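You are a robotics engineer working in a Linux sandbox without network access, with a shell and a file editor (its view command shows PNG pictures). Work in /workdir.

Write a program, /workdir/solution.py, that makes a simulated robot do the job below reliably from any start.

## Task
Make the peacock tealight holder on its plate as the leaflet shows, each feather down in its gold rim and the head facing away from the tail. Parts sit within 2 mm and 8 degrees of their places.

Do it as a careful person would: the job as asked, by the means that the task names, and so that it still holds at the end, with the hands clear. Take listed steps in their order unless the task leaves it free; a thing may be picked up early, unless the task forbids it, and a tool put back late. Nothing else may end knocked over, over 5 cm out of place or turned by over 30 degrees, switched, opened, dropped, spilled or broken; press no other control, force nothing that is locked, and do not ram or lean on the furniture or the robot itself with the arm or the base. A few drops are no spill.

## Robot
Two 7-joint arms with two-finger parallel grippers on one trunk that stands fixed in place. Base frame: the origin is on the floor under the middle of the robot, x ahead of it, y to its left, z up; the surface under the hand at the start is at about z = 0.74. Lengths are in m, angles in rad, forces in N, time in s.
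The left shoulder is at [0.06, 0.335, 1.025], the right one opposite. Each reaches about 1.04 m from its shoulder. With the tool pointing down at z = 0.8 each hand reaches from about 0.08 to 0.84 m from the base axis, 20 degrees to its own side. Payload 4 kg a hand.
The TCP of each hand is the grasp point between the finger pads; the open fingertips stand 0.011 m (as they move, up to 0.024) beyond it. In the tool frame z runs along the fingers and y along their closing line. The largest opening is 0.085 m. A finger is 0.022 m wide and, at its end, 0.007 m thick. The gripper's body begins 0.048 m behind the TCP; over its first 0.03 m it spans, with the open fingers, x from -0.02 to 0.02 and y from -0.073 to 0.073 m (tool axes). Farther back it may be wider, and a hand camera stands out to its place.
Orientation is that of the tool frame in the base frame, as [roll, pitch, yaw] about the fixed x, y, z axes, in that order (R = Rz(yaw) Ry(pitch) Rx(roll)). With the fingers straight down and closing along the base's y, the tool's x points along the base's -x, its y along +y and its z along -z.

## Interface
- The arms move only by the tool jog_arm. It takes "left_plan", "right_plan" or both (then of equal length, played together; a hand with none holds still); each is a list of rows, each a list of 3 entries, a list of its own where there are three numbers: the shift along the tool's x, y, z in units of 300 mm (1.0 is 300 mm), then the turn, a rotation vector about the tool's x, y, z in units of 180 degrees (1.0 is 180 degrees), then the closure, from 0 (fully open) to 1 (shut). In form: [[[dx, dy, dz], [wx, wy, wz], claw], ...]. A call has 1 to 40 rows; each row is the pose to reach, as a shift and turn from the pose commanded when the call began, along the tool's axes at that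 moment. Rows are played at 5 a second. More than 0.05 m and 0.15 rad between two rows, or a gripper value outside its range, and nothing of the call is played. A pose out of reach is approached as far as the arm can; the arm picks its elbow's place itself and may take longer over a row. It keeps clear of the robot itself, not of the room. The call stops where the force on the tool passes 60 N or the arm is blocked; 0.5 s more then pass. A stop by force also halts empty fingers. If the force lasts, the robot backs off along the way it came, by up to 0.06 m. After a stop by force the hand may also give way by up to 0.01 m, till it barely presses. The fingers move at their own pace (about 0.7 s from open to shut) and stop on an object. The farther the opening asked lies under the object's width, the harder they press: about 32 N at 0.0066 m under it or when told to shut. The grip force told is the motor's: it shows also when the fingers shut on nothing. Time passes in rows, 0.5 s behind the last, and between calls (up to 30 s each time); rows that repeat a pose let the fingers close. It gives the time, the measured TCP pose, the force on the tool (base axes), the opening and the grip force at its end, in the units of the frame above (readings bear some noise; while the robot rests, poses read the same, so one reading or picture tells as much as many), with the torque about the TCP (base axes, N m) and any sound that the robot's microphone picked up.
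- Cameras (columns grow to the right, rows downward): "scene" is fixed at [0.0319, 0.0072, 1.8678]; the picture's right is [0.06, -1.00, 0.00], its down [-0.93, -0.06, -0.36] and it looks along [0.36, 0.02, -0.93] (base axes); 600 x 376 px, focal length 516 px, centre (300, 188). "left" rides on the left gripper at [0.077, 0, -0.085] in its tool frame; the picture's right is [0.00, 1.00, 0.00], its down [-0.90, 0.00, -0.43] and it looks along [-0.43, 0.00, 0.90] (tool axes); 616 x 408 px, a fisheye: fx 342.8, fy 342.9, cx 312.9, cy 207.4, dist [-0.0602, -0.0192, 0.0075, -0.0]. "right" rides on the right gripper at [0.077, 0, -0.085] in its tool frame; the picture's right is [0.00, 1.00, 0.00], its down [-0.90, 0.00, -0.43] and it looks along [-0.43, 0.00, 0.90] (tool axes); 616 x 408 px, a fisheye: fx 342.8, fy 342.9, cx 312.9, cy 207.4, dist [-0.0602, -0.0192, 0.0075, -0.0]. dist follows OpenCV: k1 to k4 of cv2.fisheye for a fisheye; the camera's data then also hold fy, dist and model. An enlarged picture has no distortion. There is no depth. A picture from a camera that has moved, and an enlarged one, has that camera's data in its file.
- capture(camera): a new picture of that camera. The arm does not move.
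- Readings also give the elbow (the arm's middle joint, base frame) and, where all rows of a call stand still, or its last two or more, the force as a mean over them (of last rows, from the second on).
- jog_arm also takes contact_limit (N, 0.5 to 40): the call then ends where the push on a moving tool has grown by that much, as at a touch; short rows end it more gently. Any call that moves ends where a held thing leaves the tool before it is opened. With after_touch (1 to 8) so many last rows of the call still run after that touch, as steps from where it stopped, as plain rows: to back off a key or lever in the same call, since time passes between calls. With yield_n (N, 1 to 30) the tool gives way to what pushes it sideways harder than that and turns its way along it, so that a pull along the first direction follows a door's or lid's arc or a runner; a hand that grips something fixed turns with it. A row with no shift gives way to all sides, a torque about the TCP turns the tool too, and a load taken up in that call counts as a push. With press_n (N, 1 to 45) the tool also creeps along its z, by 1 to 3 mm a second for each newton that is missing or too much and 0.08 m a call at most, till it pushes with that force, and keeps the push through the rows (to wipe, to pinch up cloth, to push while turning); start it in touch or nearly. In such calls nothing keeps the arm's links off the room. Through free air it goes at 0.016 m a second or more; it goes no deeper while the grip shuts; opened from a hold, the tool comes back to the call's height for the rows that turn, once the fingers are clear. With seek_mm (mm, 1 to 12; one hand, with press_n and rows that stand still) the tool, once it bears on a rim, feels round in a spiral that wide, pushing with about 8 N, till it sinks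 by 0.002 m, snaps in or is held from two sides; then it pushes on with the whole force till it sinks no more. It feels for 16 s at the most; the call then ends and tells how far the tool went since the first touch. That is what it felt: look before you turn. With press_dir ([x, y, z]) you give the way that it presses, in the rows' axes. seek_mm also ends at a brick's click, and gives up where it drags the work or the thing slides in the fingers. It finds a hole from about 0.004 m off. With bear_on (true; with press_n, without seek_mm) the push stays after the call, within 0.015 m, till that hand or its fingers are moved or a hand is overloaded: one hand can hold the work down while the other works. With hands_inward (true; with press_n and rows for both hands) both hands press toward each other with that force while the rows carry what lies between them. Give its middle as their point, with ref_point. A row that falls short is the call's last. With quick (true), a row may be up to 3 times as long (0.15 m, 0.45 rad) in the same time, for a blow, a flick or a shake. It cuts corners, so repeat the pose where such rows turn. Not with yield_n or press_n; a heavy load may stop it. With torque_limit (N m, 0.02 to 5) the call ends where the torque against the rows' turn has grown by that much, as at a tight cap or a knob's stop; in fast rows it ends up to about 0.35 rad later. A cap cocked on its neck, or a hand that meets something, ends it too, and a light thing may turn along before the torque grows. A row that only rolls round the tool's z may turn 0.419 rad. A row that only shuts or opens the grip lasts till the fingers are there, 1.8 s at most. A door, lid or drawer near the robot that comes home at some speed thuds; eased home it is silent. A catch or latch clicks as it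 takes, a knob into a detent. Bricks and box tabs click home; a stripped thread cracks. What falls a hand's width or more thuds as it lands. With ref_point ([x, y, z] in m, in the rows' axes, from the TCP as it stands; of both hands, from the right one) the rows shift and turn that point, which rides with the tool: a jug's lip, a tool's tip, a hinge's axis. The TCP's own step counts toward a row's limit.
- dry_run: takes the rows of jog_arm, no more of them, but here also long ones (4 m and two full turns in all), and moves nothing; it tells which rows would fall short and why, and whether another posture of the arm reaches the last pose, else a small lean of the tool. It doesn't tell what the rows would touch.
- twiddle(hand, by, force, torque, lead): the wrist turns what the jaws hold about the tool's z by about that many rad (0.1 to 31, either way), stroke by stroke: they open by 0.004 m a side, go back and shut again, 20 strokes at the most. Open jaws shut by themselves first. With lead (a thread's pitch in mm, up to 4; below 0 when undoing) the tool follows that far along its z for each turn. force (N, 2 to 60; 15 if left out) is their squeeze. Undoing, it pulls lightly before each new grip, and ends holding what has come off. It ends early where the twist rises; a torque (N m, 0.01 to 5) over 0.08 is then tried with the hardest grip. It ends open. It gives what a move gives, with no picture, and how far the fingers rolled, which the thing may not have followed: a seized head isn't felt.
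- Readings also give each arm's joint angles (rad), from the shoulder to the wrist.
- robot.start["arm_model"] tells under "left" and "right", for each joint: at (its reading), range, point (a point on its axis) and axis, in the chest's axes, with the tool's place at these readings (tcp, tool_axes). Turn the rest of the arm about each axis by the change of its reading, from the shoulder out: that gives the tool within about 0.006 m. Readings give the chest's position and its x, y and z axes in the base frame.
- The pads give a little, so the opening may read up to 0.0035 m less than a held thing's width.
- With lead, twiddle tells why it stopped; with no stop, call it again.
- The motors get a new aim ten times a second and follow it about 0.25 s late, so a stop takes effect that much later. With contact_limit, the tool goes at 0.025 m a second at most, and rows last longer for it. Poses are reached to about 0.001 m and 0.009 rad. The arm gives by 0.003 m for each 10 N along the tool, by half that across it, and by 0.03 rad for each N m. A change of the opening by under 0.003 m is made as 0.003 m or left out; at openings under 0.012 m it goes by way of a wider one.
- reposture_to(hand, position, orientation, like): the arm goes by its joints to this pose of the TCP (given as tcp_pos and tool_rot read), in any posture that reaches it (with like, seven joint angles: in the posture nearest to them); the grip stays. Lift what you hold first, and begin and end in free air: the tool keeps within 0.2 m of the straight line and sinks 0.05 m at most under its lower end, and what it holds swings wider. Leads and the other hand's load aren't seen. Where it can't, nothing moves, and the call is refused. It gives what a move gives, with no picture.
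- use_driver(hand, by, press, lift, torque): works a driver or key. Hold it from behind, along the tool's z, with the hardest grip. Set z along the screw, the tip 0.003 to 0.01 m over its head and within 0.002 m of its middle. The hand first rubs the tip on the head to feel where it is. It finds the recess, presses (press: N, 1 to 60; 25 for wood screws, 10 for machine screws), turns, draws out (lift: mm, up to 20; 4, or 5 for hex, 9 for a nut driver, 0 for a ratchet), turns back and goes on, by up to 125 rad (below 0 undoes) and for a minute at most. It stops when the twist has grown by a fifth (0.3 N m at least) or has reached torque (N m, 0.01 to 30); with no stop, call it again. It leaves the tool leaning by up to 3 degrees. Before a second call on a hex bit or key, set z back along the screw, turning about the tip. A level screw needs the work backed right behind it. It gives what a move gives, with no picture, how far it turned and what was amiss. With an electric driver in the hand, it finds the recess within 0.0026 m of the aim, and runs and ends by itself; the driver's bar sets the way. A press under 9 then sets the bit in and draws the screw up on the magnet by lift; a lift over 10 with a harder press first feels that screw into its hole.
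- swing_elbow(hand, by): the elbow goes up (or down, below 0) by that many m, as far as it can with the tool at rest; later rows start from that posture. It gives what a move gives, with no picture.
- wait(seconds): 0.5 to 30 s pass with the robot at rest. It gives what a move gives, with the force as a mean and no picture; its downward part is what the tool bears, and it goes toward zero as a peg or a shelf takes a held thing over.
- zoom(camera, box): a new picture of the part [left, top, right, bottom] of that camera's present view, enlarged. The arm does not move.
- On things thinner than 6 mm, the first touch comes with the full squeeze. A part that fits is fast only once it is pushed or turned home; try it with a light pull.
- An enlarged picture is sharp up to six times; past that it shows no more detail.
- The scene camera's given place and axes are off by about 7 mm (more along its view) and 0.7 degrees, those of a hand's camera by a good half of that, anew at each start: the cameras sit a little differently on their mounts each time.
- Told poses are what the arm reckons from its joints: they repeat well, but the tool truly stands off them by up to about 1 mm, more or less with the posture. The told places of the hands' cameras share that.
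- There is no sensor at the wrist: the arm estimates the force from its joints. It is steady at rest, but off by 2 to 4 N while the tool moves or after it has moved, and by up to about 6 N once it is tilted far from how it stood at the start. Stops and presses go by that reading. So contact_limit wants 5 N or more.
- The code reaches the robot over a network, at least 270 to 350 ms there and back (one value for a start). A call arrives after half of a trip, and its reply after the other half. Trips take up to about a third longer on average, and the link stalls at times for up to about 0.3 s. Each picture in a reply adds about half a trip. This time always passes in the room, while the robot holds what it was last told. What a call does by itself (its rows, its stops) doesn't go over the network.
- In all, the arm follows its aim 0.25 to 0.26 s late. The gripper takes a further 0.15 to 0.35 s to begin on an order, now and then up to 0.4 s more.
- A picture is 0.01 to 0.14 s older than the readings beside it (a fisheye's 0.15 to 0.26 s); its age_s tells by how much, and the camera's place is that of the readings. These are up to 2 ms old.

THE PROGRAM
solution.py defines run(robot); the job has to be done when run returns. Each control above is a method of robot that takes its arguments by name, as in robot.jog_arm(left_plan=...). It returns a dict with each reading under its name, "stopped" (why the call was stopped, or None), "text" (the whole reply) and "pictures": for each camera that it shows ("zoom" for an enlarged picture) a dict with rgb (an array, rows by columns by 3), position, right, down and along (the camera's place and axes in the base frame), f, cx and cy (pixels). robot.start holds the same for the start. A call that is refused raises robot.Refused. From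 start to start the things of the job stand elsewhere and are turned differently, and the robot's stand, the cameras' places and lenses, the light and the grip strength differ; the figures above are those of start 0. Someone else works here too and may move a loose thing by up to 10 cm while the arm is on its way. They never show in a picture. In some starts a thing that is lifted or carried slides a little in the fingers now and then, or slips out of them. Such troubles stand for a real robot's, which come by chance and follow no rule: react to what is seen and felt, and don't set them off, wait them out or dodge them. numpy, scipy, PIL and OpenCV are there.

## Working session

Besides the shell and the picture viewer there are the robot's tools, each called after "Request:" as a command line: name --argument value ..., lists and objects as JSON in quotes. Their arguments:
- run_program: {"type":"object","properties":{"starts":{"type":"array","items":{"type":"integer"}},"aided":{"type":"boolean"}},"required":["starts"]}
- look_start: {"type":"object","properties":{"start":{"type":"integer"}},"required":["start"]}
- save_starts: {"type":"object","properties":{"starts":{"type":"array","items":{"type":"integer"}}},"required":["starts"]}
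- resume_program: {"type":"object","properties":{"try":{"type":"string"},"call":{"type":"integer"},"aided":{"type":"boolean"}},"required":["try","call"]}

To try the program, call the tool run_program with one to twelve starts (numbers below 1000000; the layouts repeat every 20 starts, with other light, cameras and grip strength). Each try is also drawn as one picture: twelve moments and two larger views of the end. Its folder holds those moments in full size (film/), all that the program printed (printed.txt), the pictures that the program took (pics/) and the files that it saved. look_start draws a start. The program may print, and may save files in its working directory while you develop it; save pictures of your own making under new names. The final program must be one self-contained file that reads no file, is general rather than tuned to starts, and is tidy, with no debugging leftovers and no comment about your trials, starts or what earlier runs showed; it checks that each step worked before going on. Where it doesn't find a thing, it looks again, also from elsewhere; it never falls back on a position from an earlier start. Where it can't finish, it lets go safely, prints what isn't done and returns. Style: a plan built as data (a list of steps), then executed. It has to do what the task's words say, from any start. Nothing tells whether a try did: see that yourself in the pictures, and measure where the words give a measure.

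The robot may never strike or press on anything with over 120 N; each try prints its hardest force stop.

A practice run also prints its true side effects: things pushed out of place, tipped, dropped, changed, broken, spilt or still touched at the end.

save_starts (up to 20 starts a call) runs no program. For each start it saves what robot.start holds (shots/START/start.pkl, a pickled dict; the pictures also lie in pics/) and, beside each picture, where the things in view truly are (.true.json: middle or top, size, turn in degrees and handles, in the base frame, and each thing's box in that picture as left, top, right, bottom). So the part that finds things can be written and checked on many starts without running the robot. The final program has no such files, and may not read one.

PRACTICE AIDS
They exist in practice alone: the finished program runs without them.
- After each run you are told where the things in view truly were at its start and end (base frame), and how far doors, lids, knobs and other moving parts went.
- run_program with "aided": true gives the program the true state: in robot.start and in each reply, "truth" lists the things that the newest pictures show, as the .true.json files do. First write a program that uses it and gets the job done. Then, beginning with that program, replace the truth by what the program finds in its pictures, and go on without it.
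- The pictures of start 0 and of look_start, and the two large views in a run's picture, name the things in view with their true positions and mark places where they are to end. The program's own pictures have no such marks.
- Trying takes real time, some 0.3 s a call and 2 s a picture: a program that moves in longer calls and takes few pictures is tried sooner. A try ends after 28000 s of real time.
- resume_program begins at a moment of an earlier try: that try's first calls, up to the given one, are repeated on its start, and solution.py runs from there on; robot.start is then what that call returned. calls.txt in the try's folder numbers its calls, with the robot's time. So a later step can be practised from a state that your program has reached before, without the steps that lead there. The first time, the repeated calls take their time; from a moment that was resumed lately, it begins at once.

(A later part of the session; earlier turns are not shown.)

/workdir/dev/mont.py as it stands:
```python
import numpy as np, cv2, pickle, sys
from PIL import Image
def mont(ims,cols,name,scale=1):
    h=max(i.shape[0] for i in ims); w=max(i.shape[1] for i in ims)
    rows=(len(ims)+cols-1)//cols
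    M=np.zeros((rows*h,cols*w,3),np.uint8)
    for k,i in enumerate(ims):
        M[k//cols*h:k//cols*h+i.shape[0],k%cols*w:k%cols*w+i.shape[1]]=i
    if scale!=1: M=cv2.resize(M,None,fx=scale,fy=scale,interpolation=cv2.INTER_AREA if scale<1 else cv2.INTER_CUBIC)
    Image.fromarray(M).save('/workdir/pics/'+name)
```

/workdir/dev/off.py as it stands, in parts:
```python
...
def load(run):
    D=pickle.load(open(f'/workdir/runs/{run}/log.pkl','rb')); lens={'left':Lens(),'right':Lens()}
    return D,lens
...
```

```bash
cd /workdir && cat src/40_arm.py src/50_world.py
```

```text
# ---------------------------------------------------------------- the arms

class Chain:
    """Kinematics of one arm, from the model in robot.start."""

    def __init__(self, start, side):
        model = start["arm_model"][side]
        chest = pose(np.array(start["chest axes"]).T, start["chest position"])
        self.zero = np.array(model["at"])
        self.limits = np.array(model["range"])
        self.points = moved(chest, model["point"])
        self.axes = unit(np.array(model["axis"]) @ chest[:3, :3].T)
        self.tool = chest @ pose(Rotation.from_matrix(np.array(model["tool_axes"]).T).as_matrix(), model["tcp"])
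        self.shoulder = self.points[1]

    def forward(self, joints):
        """The tool's pose and the Jacobian."""
        T, points, axes = np.eye(4), np.empty((7, 3)), np.empty((7, 3))
        for i, (point, axis) in enumerate(zip(self.points, self.axes)):
            points[i], axes[i] = T[:3, :3] @ point + T[:3, 3], T[:3, :3] @ axis
            rotation = spin(axis * (joints[i] - self.zero[i]))
            T = T @ pose(rotation, point - rotation @ point)
        T = T @ self.tool
        return T, np.vstack([np.cross(axes, T[:3, 3] - points).T, axes.T])

    def converge(self, joints, goal):
        joints = joints.copy()
        for _ in range(30):
            T, jacobian = self.forward(joints)
            error = np.r_[goal[:3, 3] - T[:3, 3], cv2.Rodrigues(goal[:3, :3] @ T[:3, :3].T)[0].ravel()]
            if span(error) < 1e-4:
                return (joints + np.pi) % (2 * np.pi) - np.pi
            jacobian[:, 2] = 0
            step = jacobian.T @ np.linalg.solve(jacobian @ jacobian.T + 1e-4 * np.eye(6), error)
            joints += step * min(1.0, 0.5 / np.abs(step).max())
        return None

    def solve(self, goal):
        """An elbow-up posture for the pose, away from joint limits and singularities, or None."""
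        wrist = moved(goal, [0, 0, -0.31]) - self.shoulder
        if not 0.30 < span(wrist) < 0.725:
            return None
        for swivel in (0.0, 0.35, -0.35, 0.7, -0.7):
            joints = np.array([0.0, 0.6, swivel, 1.5, 0.0, 1.1, 0.0])
            T = self.forward(joints)[0]
            bearing = heading(wrist) - heading(T[:3, 3] - self.shoulder)
            joints[0] = ((bearing + np.pi) % (2 * np.pi) - np.pi) * np.sign(self.axes[0, 2])
            T, jacobian = self.forward(joints)
            joints[6] = heading(T[:3, :3].T @ goal[:3, 0]) * np.sign(jacobian[3:, 6] @ T[:3, 2])
            joints = self.converge(joints, goal)
            if joints is None:
                continue
            slack = np.minimum(joints - self.limits[:, 0], self.limits[:, 1] - joints)
            if slack.min() > 0.12 and slack[6] > 0.2 and joints[3] > 0.35 and joints[5] > 0.3 and abs(joints[4]) < 2.0:
                return joints
        return None


class Arm:
    """One arm with its gripper and hand camera."""

    def __init__(self, robot, side):
        self.robot, self.side = robot, side
        self.chain = Chain(robot.start, side)
        self.lens = Lens()
        self.closure = 0.0
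        self.read(robot.start)
        self.aim = self.tcp

    def read(self, reply):
        told = {name[len(self.side) + 1:]: value for name, value in reply.items() if name.startswith(self.side + "_")}
        self.tcp = pose(Rotation.from_euler("xyz", told["tool_rot"]).as_matrix(), told["tcp_pos"])
        self.joints = np.array(told["joint angles"])
        self.opening = told["gripper_width"]
        self.force = np.array(told["wrist_force"])
        self.stopped = reply["stopped"]

    def arrive(self, reply, goal):
        """Takes in a move's reply; says whether the move ran to its end."""
        self.read(reply)
        done = not self.stopped and span(self.tcp[:3, 3] - goal[:3, 3]) < 6 * MM
        self.aim = goal if done else self.tcp
        return done

    def hop(self, goal, joints):
        """Goes by the joints to the pose, in the posture given."""
        try:
            reply = self.robot.reposture_to(
                hand=self.side, position=goal[:3, 3].tolist(), like=joints.tolist(),
                orientation=Rotation.from_matrix(goal[:3, :3]).as_euler("xyz").tolist())
        except self.robot.Refused as refusal:
            raise Trouble(f"the {self.side} arm cannot go there: {refusal}") from None
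        return self.arrive(reply, goal)

    def glide(self, goal, pace=0.03, rest=0, **options):
        """Goes in a straight line to the pose, in rows no longer than pace."""
        way = untwist(inv(self.aim) @ goal)
        count = int(np.clip(np.ceil(max(span(way[:3]) / pace, span(way[3:]) / 0.1)), 1, 40 - rest))
        shares = np.r_[np.arange(1, count + 1) / count, np.ones(rest)]
        rows = [[(way[:3] * s / 0.3).tolist(), (way[3:] * s / np.pi).tolist(), self.closure] for s in shares]
        try:
            reply = self.robot.jog_arm(**{self.side + "_plan": rows}, **options)
        except self.robot.Refused as refusal:
            raise Trouble(f"the {self.side} arm cannot go there: {refusal}") from None
        return self.arrive(reply, goal)

    def set_opening(self, opening):
        closure = float(np.clip(1 - opening / FULL_OPENING, 0, 1))
        if closure != self.closure:
            self.closure = closure
            self.glide(self.aim, rest=1)

    def look(self, point=None, radius=0.0):
        """A picture of the ball of that radius round the point, or a wide one."""
        box, distance = WIDE_BOX, 0.45
        if point is not None:
            q = moved(inv(self.aim @ CAMERA @ self.lens.mount), point)
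            off = np.arctan2(span(q[:2]), q[2])
            middle = np.array([313, 207]) + 343 * off * (1 - 0.06 * off ** 2 - 0.02 * off ** 4) * unit(q[:2])
            middle = np.clip(middle, 20, (596, 388))
            half = max(343 * np.arctan2(radius, span(q)), 35)
            box, distance = np.clip(np.r_[middle - half, middle + half], 0, (616, 408, 616, 408)), q[2]
        reply = self.robot.zoom(camera=self.side, box=[int(v) for v in box])
        return View(reply["pictures"]["zoom"], self.lens, self.opening, distance)


# ---------------------------------------------------------------- what is on the table

MAT_HALF = np.array([0.150, 0.350])
LEAFLET_HALF, LEAFLET_LENGTH, LEAFLET_LEAN = 0.21, 0.305, 30 * DEG
LEAFLET = Solid(moved(turn("y", LEAFLET_LEAN), lattice((0,), (-LEAFLET_HALF, LEAFLET_HALF), (0.004, LEAFLET_LENGTH))))
FELT = Solid(lattice(*[(3 * MM - half, half - 3 * MM) for half in MAT_HALF], (0,)))
AREA = (np.array([0.0, -1.0]), np.array([1.15, 0.9]))
WALL_BEYOND_MAT = 0.28


@dataclass(eq=False)
class Thing:
    """A loose thing; its pose is known once it has been looked at closely."""
    kind: Kind
    place: np.ndarray
    pose: np.ndarray = None
    distance: float = 0.0       # from how near it has been seen
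    sightings: int = 1


def rectangle(x0, x1, y0, y1):
    return lattice((x0, x1), (y0, y1), (0,))


def match(overhead, evidence, patches, yaws):
    """The level pose at which weighted patches best match the evidence, and the score out of 1."""
    half = int(max(np.linalg.norm(points[:, :2], axis=1).max() for points, _ in patches) / overhead.cell) + 1
    padded = np.pad(evidence * overhead.seen, half).astype(np.float32)
    best = (-1.0, None)
    for yaw in yaws:
        template = np.zeros((2 * half + 1,) * 2, np.float32)
        for points, weight in patches:
            corners = moved(turn("z", yaw), points)[:, :2] / overhead.cell + half
            cv2.fillConvexPoly(template, cv2.convexHull(np.round(corners * 16).astype(np.int32)), weight, shift=4)
        _, score, _, at = cv2.minMaxLoc(cv2.matchTemplate(padded, template / np.abs(template).sum(), cv2.TM_CCORR))
        if score > best[0]:
            best = (score, pose(None, overhead.place(at)) @ turn("z", yaw))
    return best[1], best[0]


def recognise(view, colour, contour, level):
    """The loose thing that a patch of colour may be, or None."""
    hull = cv2.convexHull(contour)
    middle, sides, _ = cv2.minAreaRect((view.on_level(hull[:, 0], level)[:, :2] / MM).astype(np.float32))
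    short, long = np.sort(sides) + view.cell / MM
    inside = cv2.fillConvexPoly(np.zeros(view.raw.shape[:2], np.uint8), hull, 1) > 0
    own = inside & (view.map(colour) > 0.5)
    filled, light = own.sum() / inside.sum(), np.percentile(view.tone[2][own], 30)
    if colour == "gold":
        kind = None if long < 36 or long > 90 or short < 18 else CUP if filled > 0.6 else GOLD_BANGLE
    elif colour == "white":
        kind = TEALIGHT if 28 < long < 50 and short > 18 and filled > 0.7 else None
    elif colour == "purple":
        kind = PURPLE_BANGLE if long > 35 else None
    elif colour == "wood":
        kind = STAND if 18 < long < 38 and short > 14 else None
    elif colour == "blue" and (long > 48 or light < -1.5):
        kind = HEAD if 18 < long < 130 else None
    else:
        kind = {"green": GREEN, "teal": TEAL, "blue": BLUE}[colour] if 12 < long < 80 and short > 7 else None
    place = np.r_[np.array(middle) * MM, level]
    return kind and Thing(kind, place, distance=span(place - view.eye))


class Relief:
    """The height of whatever stands on each spot of the table."""
    CELL = 1 * MM

    def __init__(self, table, bodies):
        heights = np.full(np.round((AREA[1] - AREA[0]) / self.CELL).astype(int)[::-1], table, np.float32)
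        for body in sorted(bodies, key=lambda body: body[:, 2].max()):
            corners = np.round((body[:, :2] - AREA[0]) / self.CELL * 16).astype(np.int32)
            cv2.fillConvexPoly(heights, cv2.convexHull(corners), float(body[:, 2].max()), shift=4)
        self.near = cv2.dilate(heights, np.ones((3, 3)))
        self.wide = cv2.dilate(heights, np.ones((15, 15)))

    def gap(self, points, wide=False):
        """How far the lowest of the points (last but one axis) stays above things."""
        heights = sample(self.wide if wide else self.near, (points[..., :2] - AREA[0]) / self.CELL)
        return (points[..., 2] - heights).min(-1)


class World:
    """What the cameras have found so far."""

    def __init__(self):
        self.table = 0.74
        self.plate = self.mat = self.leaflet = None
        self.things = []
        self.seated = {}        # slot -> pose in the plate's frame

    @property
    def felt(self):
        return self.table + MAT_THICKNESS

    def ground(self, point):
        """The height of the table, mat or plate under a point."""
        on_plate = moved(inv(self.plate), point)[:2].astype(np.float32)
        if cv2.pointPolygonTest(cv2.convexHull(PLATE_OUTLINE[:, :2].astype(np.float32)), on_plate.tolist(), False) > 0:
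            return self.plate[2, 3]
        return self.felt if (np.abs(moved(inv(self.mat), point)[:2]) < MAT_HALF + 5 * MM).all() else self.table

    def body_of(self, thing):
        if thing.pose is not None:
            return moved(thing.pose, thing.kind.body)
        return thing.place * (1, 1, 0) + circle(thing.kind.radius, self.ground(thing.place) + np.ptp(thing.kind.body[:, 2]) + 2 * MM)

    def seated_bodies(self, but=None):
        return [moved(self.plate @ T, slot.kind.body) for slot, T in self.seated.items() if slot is not but]

    def leaflet_body(self):
        foot = rectangle(-0.004, 0.19, -LEAFLET_HALF - 0.004, LEAFLET_HALF + 0.004)
        top = LEAFLET.points[LEAFLET.points[:, 2] > 0.1] * (1, 1.03, 1.03)
        return moved(self.leaflet, np.vstack([foot, top]))

    def relief(self, without=None):
        """The obstacles, leaving out one loose thing."""
        bodies = [moved(self.mat, rectangle(*(np.outer(MAT_HALF + 1 * MM, (-1, 1)).ravel()))), moved(self.plate, PLATE_OUTLINE)]
        bodies += [moved(self.plate, body) for body in PLATE_FITTINGS] + self.seated_bodies()
        bodies += [self.body_of(thing) for thing in self.things if without is None or not (
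            thing is without or thing.pose is None and span((thing.place - without.place)[:2]) < 0.7 * without.kind.radius)]
        bodies += [moved(self.mat, rectangle(-1, 1, -1.5, -MAT_HALF[1] - WALL_BEYOND_MAT) + UP)]
        if self.leaflet is not None:
            side = LEAFLET_HALF + 3 * MM
            for rise in np.arange(0.01, LEAFLET_LENGTH * np.cos(LEAFLET_LEAN) + 0.02, 0.01):
                strip = rectangle((rise - 0.01) * np.tan(LEAFLET_LEAN) - 6 * MM, 0.2, -side, side)
                bodies.append(moved(self.leaflet, strip + UP * rise))
        return Relief(self.table, bodies)

    def blind(self, view):
        """The pixels in which the table cannot be seen."""
        if self.leaflet is None:
            return view.gripper()
        return view.gripper() | view.cover([self.leaflet_body()], 2)

    def fixtures(self, view, colour, but=None):
        """The pixels where that colour belongs to the plate or to what is already seated on it."""
        bodies = [moved(self.plate @ T, slot.kind.body) for slot, T in self.seated.items()
                  if slot is not but and (slot.kind.colour == colour or colour in ("gold", "white"))]
        if colour in ("gold", "white"):
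            bodies += [moved(self.plate, body) for body in PLATE_FITTINGS]
        if colour == "wood":
            felt = view.cover([moved(self.mat, FELT.points * (0.97, 0.985, 1))])
            return ~felt | view.cover([moved(self.plate, PLATE_OUTLINE * 1.05)])
        return view.cover(bodies, 2.0 * MM / view.cell + 1)

    def find_plate(self, views):
        """Finds the plate roughly, by its red outline; says whether it did."""
        overhead = Overhead(views, self.blind, *AREA, self.felt + PLATE_THICKNESS, 4 * MM)
        evidence = overhead.map("red") - np.maximum(overhead.map("felt"), overhead.map("wood"))
        plate, score = match(overhead, evidence, [(PLATE_OUTLINE * 1.2, -1.0), (PLATE_OUTLINE, 1.0)], np.arange(0, 360, 4) * DEG)
        if score > 0.35:
            self.plate = plate
        return score > 0.35

    def find_furniture(self, views):
        """Finds the mat and the leaflet."""
        overhead = Overhead(views, View.gripper, *AREA, self.felt, 3 * MM)
        wood, (x, y) = overhead.map("wood"), MAT_HALF
        patches = [(rectangle(-x - 0.03, x + 0.03, -y - 0.03, y + 0.03), -1.0), (rectangle(-x, x, -y, y), 1.0),
                   (rectangle(0.03 - x, x - 0.03, 0.03 - y, y - 0.03), 0.1)]
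        mat, score = match(overhead, 1 - 2 * wood, patches, np.arange(-45, 46, 1.5) * DEG)
        if score < 0.4:
            raise Trouble("the mat was not found")
        level = (0.02, 0.02, 1e-5, 1e-4, 1e-4, 0.1)
        self.mat = align(FELT, "felt", views, mat, 8 * MM, level, View.gripper).pose

        on_mat = (np.abs(moved(inv(self.mat), overhead.points)[..., :2]) < MAT_HALF + 3 * MM).all(-1)
        near = np.linalg.norm(overhead.points - self.mat[:3, 3], axis=2) < 0.5
        evidence = ((1 - wood) * ramp(overhead.tone[2], -0.3, 0.4) - wood) * (near & ~on_mat)
        y = LEAFLET_HALF
        patches = [(rectangle(-0.025, 0.05, -y - 0.06, y + 0.06), -1.0), (rectangle(0, 0.05, -y, y), 1.0)]
        leaflet, score = match(overhead, evidence, patches, heading(self.mat[:3, 0]) + np.arange(-45, 46, 1.5) * DEG)
        if score < 0.45:
            raise Trouble("the leaflet was not found")
        self.leaflet = align(LEAFLET, "paper", views, raised(leaflet, -MAT_THICKNESS), 20 * MM, level, View.gripper).pose

    def sightings(self, view, colour, but=None):
        """The things of a colour that a view shows whole, each with its contour."""
        blind, found = self.blind(view), []
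        edge = cv2.dilate(blind.astype(np.uint8), disc(2)) > 0
        for contour in view.blobs(colour, ~blind & ~self.fixtures(view, colour, but)):
            if not view.contains(contour).all() or sample(edge, contour).mean() > 0.15:
                continue
            rough = view.on_level(contour.mean(0), self.felt)
            if (np.abs(moved(inv(self.mat), rough)[:2]) < MAT_HALF + 0.24).all():
                thing = recognise(view, colour, contour, self.ground(rough) + 7 * MM)
                found += [(thing, contour)] if thing else []
        return found

    def notice(self, view):
        """Brings the list of loose things up to date with a view."""
        blind = cv2.dilate(self.blind(view).astype(np.uint8), disc(0.02 / view.cell)) > 0
        missed = []
        for thing in self.things:
            rim = view.project(thing.place + circle(thing.kind.radius + 0.015, n=8))
            if span(thing.place - view.eye) < 0.32 and view.contains(rim).all() and not sample(blind, rim).any():
                missed.append(thing)
        for colour in ("green", "teal", "blue", "purple", "gold", "white", "wood"):
            for new, _ in self.sightings(view, colour):
                twins = [old for old in self.things if old.kind.colour == colour
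                         and span((new.place - old.place)[:2]) < 0.6 * max(old.kind.radius, new.kind.radius) + 0.015 * new.distance + 3 * MM]
                if not twins:
                    self.things.append(new)
                    continue
                old = min(twins, key=lambda old: span(new.place - old.place))
                old.sightings += 1
                missed = [thing for thing in missed if thing is not old]
                if old.pose is None and new.distance < old.distance:
                    old.kind, old.place, old.distance = new.kind, new.place, new.distance
        self.things = [thing for thing in self.things if thing not in missed]
```

```bash
cd /workdir && cat dev/off.py dev/t2.py dev/t9.py dev/collect.py; ls runs/009_start100 runs/009_start100/pics | head -30; ls shots | head -30
```

```text
import sys; sys.path.insert(0,'/workdir/dev')
from lib import *
from mont import mont
import pickle,time
np.set_printoptions(suppress=True,linewidth=200,precision=2)
def load(run):
    D=pickle.load(open(f'/workdir/runs/{run}/log.pkl','rb')); lens={'left':Lens(),'right':Lens()}
    return D,lens
def mk(l,lens,p=None,d=None):
    if d is None: d=0.45 if p is None else (np.array(p)-l['pic']['position'])@l['pic']['along']
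    return View(l['pic'],lens[l['side']],l['opening'],d)
def draw(view,model,T,col=(255,0,0),im=None,sc=1):
    if im is None: im=cv2.resize(view.raw,None,fx=sc,fy=sc,interpolation=cv2.INTER_CUBIC) if sc!=1 else view.raw.copy()
    P=model.outline(view,T)[0]
    for u in (view.project(moved(T,P))+.5)*sc-.5:
        if abs(u).max()<5000: cv2.circle(im,tuple(np.round(u*16).astype(int)),12,col,-1,cv2.LINE_AA,4)
    return im
def rpy(T): return np.r_[T[:3,3]*1000,np.degrees(Rotation.from_matrix(T[:3,:3]).as_euler('xyz'))]
from off import *
def cal(run,side,D,lens,sel=None):
    t=[t for t in D['truth'] if 'plate' in t['name']][-1]
    W=pose(None,[*t['centre'][:2],.763])@turn('z',(t['yaw']+90)*DEG)@shift(-.0175)
    V=[mk(l,lens,W[:3,3]) for l in D['log'] if l['tag']=='plate' and l['side']==side]
    F=[mk(l,lens,d=.13) for l in D['log'] if l['tag']=='fingers' and l['side']==side][0]
    if not V: return None
    if sel: V=[V[i] for i in sel]
    return W,*calibrate(lens[side],V,F,W)
if __name__=='__main__':
  for run in ('009_start100','009_start111','009_start116'):
    for side in ('left','right'):
        for sel in (None,[0,1,2],[0,3],[1,4]):
            D,lens=load(run); r=cal(run,side,D,lens,sel)
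            if r: print(run,side,sel,rpy(inv(r[0])@r[1]),round(r[2],1),untwist(lens[side].mount)*1000)
from t2 import *
NAME={'small green feather':GREEN,'large teal feather':TEAL,'large blue feather':BLUE,'purple silk bangle':PURPLE_BANGLE,'gold silk bangle':GOLD_BANGLE,'candle cup':CUP,'tealight':TEALIGHT,'peacock head':HEAD}
for run in ('009_start100','009_start111'):
    D,lens=load(run)
    for side in lens: cal(run,side,D,lens)
    G={}
    for l in D['log']:
        if l['tag']=='part': G.setdefault((l['thing']['name'],tuple(l['thing']['centre']),l['thing']['tilt'],l['thing']['yaw']),[]).append(mk(l,lens,l['thing']['centre']))
    for (n,c,tilt,yaw),V in G.items():
        if len(V)<2: continue
        k=NAME[n]; t0=time.time()
        B=[min(v.blobs(k.colour,~v.gripper()),key=lambda b:span(b.mean(0)-v.project(np.array(c)))-len(b)*.1) for v in V]
        r=poses_within(k,V,B); t1=time.time()
        F=[align(*k.outline,V,T,3*MM,blind=View.gripper) for a,T in r[:3]]
        f=max(F,key=lambda f:f.support)
        print(n[-14:],tilt,yaw,'hull',np.array([a for a,T in r[:3]])*1000,'sup',np.array([f.support for f in F]),(moved(f.pose,k.middle)-c)*1000,round(angle_between(f.pose[:3,2],UP)/DEG),round(heading(f.pose[:3,0])/DEG),round(t1-t0,2),round(time.time()-t1,2))

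import pickle
def run(robot):
    log=[]
    arms={s:Arm(robot,s) for s in ('left','right')}
    truth={}
    def note(r):
        for t in r.get('truth',{}).get('things',[]) if isinstance(r.get('truth'),dict) else (r.get('truth') or []):
            truth[(t['name'],round(t['centre'][0],2),round(t['centre'][1],2))]=t
    z0=robot.zoom
    class Rb:
        start=robot.start; Refused=robot.Refused
        def __getattr__(s,n): return getattr(robot,n)
        def zoom(s,**k):
            r=z0(**k); note(r); s.last=r; return r
    rb=Rb(); note(robot.start)
    for a in arms.values(): a.robot=rb
    def go(a,T):
        q=a.chain.solve(T)
        if q is None: return False
        try: return a.hop(T,q)
        except Trouble as e: print(e); return False
    def shot(a,tag,p=None,r=0,**k):
        v=a.look(p,r); log.append(dict(tag=tag,side=a.side,pic=rb.last['pictures']['zoom'],opening=a.opening,aim=a.aim,**k))
    park={'left':tool_down((0.33,0.52,1.09),-np.pi/2),'right':tool_down((0.33,-0.58,1.09),np.pi/2)}
    for a in arms.values(): a.glide(raised(a.aim,1.09-a.aim[2,3]))
    for a in arms.values(): go(a,park[a.side])
    for s,ys in (('left',(0.33,0.06)),('right',(-0.44,-0.18))):
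        a=arms[s]
        for x,y in ((0.30,ys[0]),(0.30,ys[1]),(0.52,ys[1]),(0.52,ys[0])):
            if any(go(a,tool_down((x,y,1.09),np.pi+d)) for d in (0,0.3,-0.3,0.6,-0.6)): shot(a,'survey')
            else: print('no',s,x,y)
        shot(a,'fingers',moved(a.aim,[0,0,0]),0.085)
        pl=np.array([t for t in truth.values() if 'plate' in t['name']][-1]['centre'])
        def view(p,side,g,D,tilt=0):
            R=(tool_down((0,0,0),side)@turn('y',tilt))[:3,:3]
            return pose(R,p+R@(D*np.array([np.sin(g),0,-np.cos(g)])-CAMERA[:3,3]))
        n=0
        for side,g,D,tilt in ((np.pi,0.2,0.27,0),(np.pi/2,0.25,0.28,0),(-np.pi/2,0.25,0.28,0),(np.pi*.75,0.4,0.33,0),(-np.pi*.75,0.4,0.33,0)):
            T=view(pl,side,g,D,tilt)
            if T[0,3]>pl[0]+0.03 or a.chain.solve(T) is None: continue
            if n==0: go(a,raised(T,1.07-T[2,3]))
            if go(a,T): shot(a,'plate',pl,0.15); n+=1
        things=[t for t in truth.values() if 'plate' not in t['name'] and t['centre'][0]<pl[0]+0.11 and (t['centre'][1]>pl[1])==(s=='left')]
        things.sort(key=lambda t:-(t['tilt']>5)-2*(t['name'].split()[-1] in('cup','head','tealight'))-2*('gold' in t['name']))
        for t in things[:5 if s=='right' else 4]:
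            p=np.array(t['centre']); n=0
            for side in (np.pi*.7,-np.pi*.7,np.pi,np.pi/2,-np.pi/2):
                T=view(p,side,0.5 if 'head' in t['name'] else 0.42,0.25)
                if n<2 and go(a,T): shot(a,'part',p,0.065,thing=t); n+=1
        a.glide(raised(a.aim,1.07-a.aim[2,3]))
        go(a,park[s])
    pickle.dump(dict(log=log,truth=list(truth.values())),open('log.pkl','wb'))
runs/009_start100:
calls.txt
film
film.png
log.pkl
pics
printed.txt
solution.py

runs/009_start100/pics:
000_left.json
000_left.png
000_right.json
000_right.png
000_scene.json
000_scene.png
008_zoom.json
008_zoom.png
010_zoom.json
010_zoom.png
013_zoom.json
013_zoom.png
015_zoom.json
015_zoom.png
016_zoom.json
016_zoom.png
020_zoom.json
020_zoom.png
023_zoom.json
023_zoom.png
0
1
10
11
12
13
14
15
16
17
18
19
2
3
4
5
6
7
8
9
```

View /workdir/start0/pics/000_scene.png

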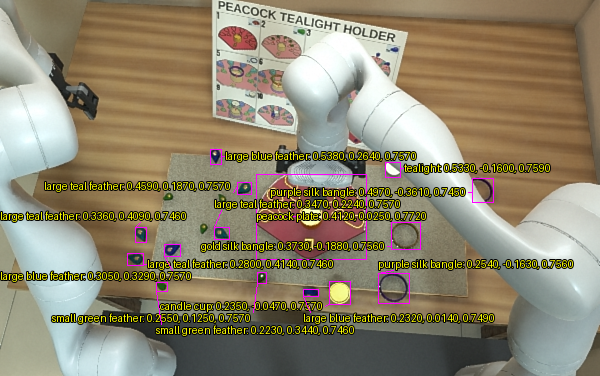

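```bash
cd /workdir && cat shots/0/pics/*scene.true.json | head -c 6000
```

```text
{"time_s": 0.0, "things": [{"name": "peacock plate", "centre": [0.412, 0.025, 0.772], "size": [0.25, 0.215, 0.042], "yaw": -90.0, "tilt": 0, "foot_top_z": [0.751, 0.793], "box": [256, 174, 366, 259]}, {"name": "purple silk bangle", "centre": [0.254, -0.163, 0.756], "size": [0.063, 0.063, 0.01], "yaw": 89.0, "tilt": 0, "foot_top_z": [0.751, 0.761], "box": [378, 273, 409, 303]}, {"name": "gold silk bangle", "centre": [0.373, -0.188, 0.756], "size": [0.063, 0.063, 0.01], "yaw": -2.0, "tilt": 0, "foot_top_z": [0.751, 0.761], "box": [391, 222, 420, 249]}, {"name": "purple silk bangle", "centre": [0.497, -0.361, 0.745], "size": [0.063, 0.063, 0.01], "yaw": -144.0, "tilt": 0, "foot_top_z": [0.74, 0.75], "box": [472, 178, 493, 202]}, {"name": "candle cup", "centre": [0.235, -0.047, 0.757], "size": [0.045, 0.045, 0.021], "yaw": -100.0, "tilt": 22, "foot_top_z": [0.738, 0.777], "box": [329, 281, 350, 304]}, {"name": "tealight", "centre": [0.533, -0.16, 0.759], "size": [0.038, 0.038, 0.016], "yaw": -172.0, "tilt": 0, "foot_top_z": [0.751, 0.767], "box": [385, 162, 400, 177]}, {"name": "peacock head", "centre": [0.405, -0.365, 0.78], "size": [0.023, 0.028, 0.081], "yaw": 1.0, "tilt": 0, "foot_top_z": [0.74, 0.821]}, {"name": "large teal feather", "centre": [0.459, 0.187, 0.757], "size": [0.035, 0.024, 0.012], "yaw": -48.0, "tilt": 0, "foot_top_z": [0.751, 0.763], "box": [237, 182, 251, 194]}, {"name": "large blue feather", "centre": [0.538, 0.264, 0.757], "size": [0.035, 0.024, 0.012], "yaw": 10.0, "tilt": 0, "foot_top_z": [0.751, 0.763], "box": [210, 149, 221, 164]}, {"name": "large teal feather", "centre": [0.28, 0.414, 0.746], "size": [0.035, 0.024, 0.012], "yaw": -98.0, "tilt": 0, "foot_top_z":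 [0.74, 0.752], "box": [127, 253, 143, 265]}, {"name": "large blue feather", "centre": [0.232, 0.014, 0.749], "size": [0.035, 0.024, 0.012], "yaw": 94.0, "tilt": 90, "foot_top_z": [0.731, 0.768], "box": [303, 289, 318, 296]}, {"name": "large teal feather", "centre": [0.336, 0.409, 0.746], "size": [0.035, 0.024, 0.012], "yaw": 32.0, "tilt": 0, "foot_top_z": [0.74, 0.752], "box": [135, 227, 146, 242]}, {"name": "large blue feather", "centre": [0.305, 0.329, 0.757], "size": [0.035, 0.024, 0.012], "yaw": 123.0, "tilt": 0, "foot_top_z": [0.751, 0.763], "box": [164, 244, 180, 256]}, {"name": "large teal feather", "centre": [0.347, 0.224, 0.757], "size": [0.035, 0.024, 0.012], "yaw": 65.0, "tilt": 0, "foot_top_z": [0.751, 0.763], "box": [214, 227, 229, 239]}, {"name": "small green feather", "centre": [0.255, 0.125, 0.757], "size": [0.023, 0.016, 0.012], "yaw": -32.0, "tilt": 0, "foot_top_z": [0.751, 0.763], "box": [257, 272, 266, 283]}, {"name": "small green feather", "centre": [0.223, 0.344, 0.746], "size": [0.023, 0.016, 0.012], "yaw": -113.0, "tilt": 180, "foot_top_z": [0.74, 0.752], "box": [156, 282, 167, 291]}]}
```

```bash
cd /workdir && ls -t pics | head -60; cat dev/mont.py; cat runs/009_start100/calls.txt | head -40
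```

```text
m.png
m2.png
leaf.png
ov_mid.png
ov16.png
ov12.png
ov8.png
ov4.png
ov0.png
import numpy as np, cv2, pickle, sys
from PIL import Image
def mont(ims,cols,name,scale=1):
    h=max(i.shape[0] for i in ims); w=max(i.shape[1] for i in ims)
    rows=(len(ims)+cols-1)//cols
    M=np.zeros((rows*h,cols*w,3),np.uint8)
    for k,i in enumerate(ims):
        M[k//cols*h:k//cols*h+i.shape[0],k%cols*w:k%cols*w+i.shape[1]]=i
    if scale!=1: M=cv2.resize(M,None,fx=scale,fy=scale,interpolation=cv2.INTER_AREA if scale<1 else cv2.INTER_CUBIC)
    Image.fromarray(M).save('/workdir/pics/'+name)
1 1.3 s jog_arm
2 2.8 s jog_arm
3 17.2 s reposture_to
4 22.1 s reposture_to
5 25.0 s reposture_to
6 25.4 s zoom
7 28.6 s reposture_to
8 28.9 s zoom
9 31.7 s reposture_to
10 32.0 s zoom
11 34.7 s reposture_to
12 35.0 s zoom
13 35.5 s zoom
14 38.5 s reposture_to
15 40.5 s reposture_to
16 40.9 s zoom
17 55.7 s reposture_to
18 56.0 s zoom
19 66.3 s reposture_to
20 66.7 s zoom
21 78.5 s reposture_to
22 78.8 s zoom
23 92.6 s reposture_to
24 92.9 s zoom
25 105.7 s reposture_to
26 106.1 s zoom
27 119.6 s reposture_to
28 119.9 s zoom
29 131.5 s reposture_to
30 131.8 s zoom
31 145.3 s reposture_to
32 145.6 s zoom
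33 148.0 s jog_arm
34 150.0 s reposture_to
35 165.5 s reposture_to
36 165.9 s zoom
37 182.3 s reposture_to
38 182.6 s zoom
39 185.4 s reposture_to
40 185.7 s zoom
```

```bash
cd /workdir && cat > dev/v1.py <<'E'
from off import *
ims=[]
for run in ('009_start100','009_start111'):
    D,lens=load(run)
    for l in D['log']:
        if l['tag']=='part':
            im=cv2.resize(l['pic']['rgb'],(300,300),interpolation=cv2.INTER_AREA).copy()
            cv2.putText(im,l['thing']['name'][-14:]+' %d'%l['thing']['tilt'],(3,14),0,0.45,(255,255,0),1)
            ims.append(im)
print(len(ims), l['pic']['rgb'].shape, l['pic']['f'])
while len(ims)%6: ims.append(np.zeros_like(ims[0]))
cv2.imwrite('/workdir/pics/v1.png',np.vstack([np.hstack(ims[i:i+6]) for i in range(0,len(ims),6)])[...,::-1])
E
cd dev && python v1.py
```

```text
27 (616, 616, 3) 1135.8
```

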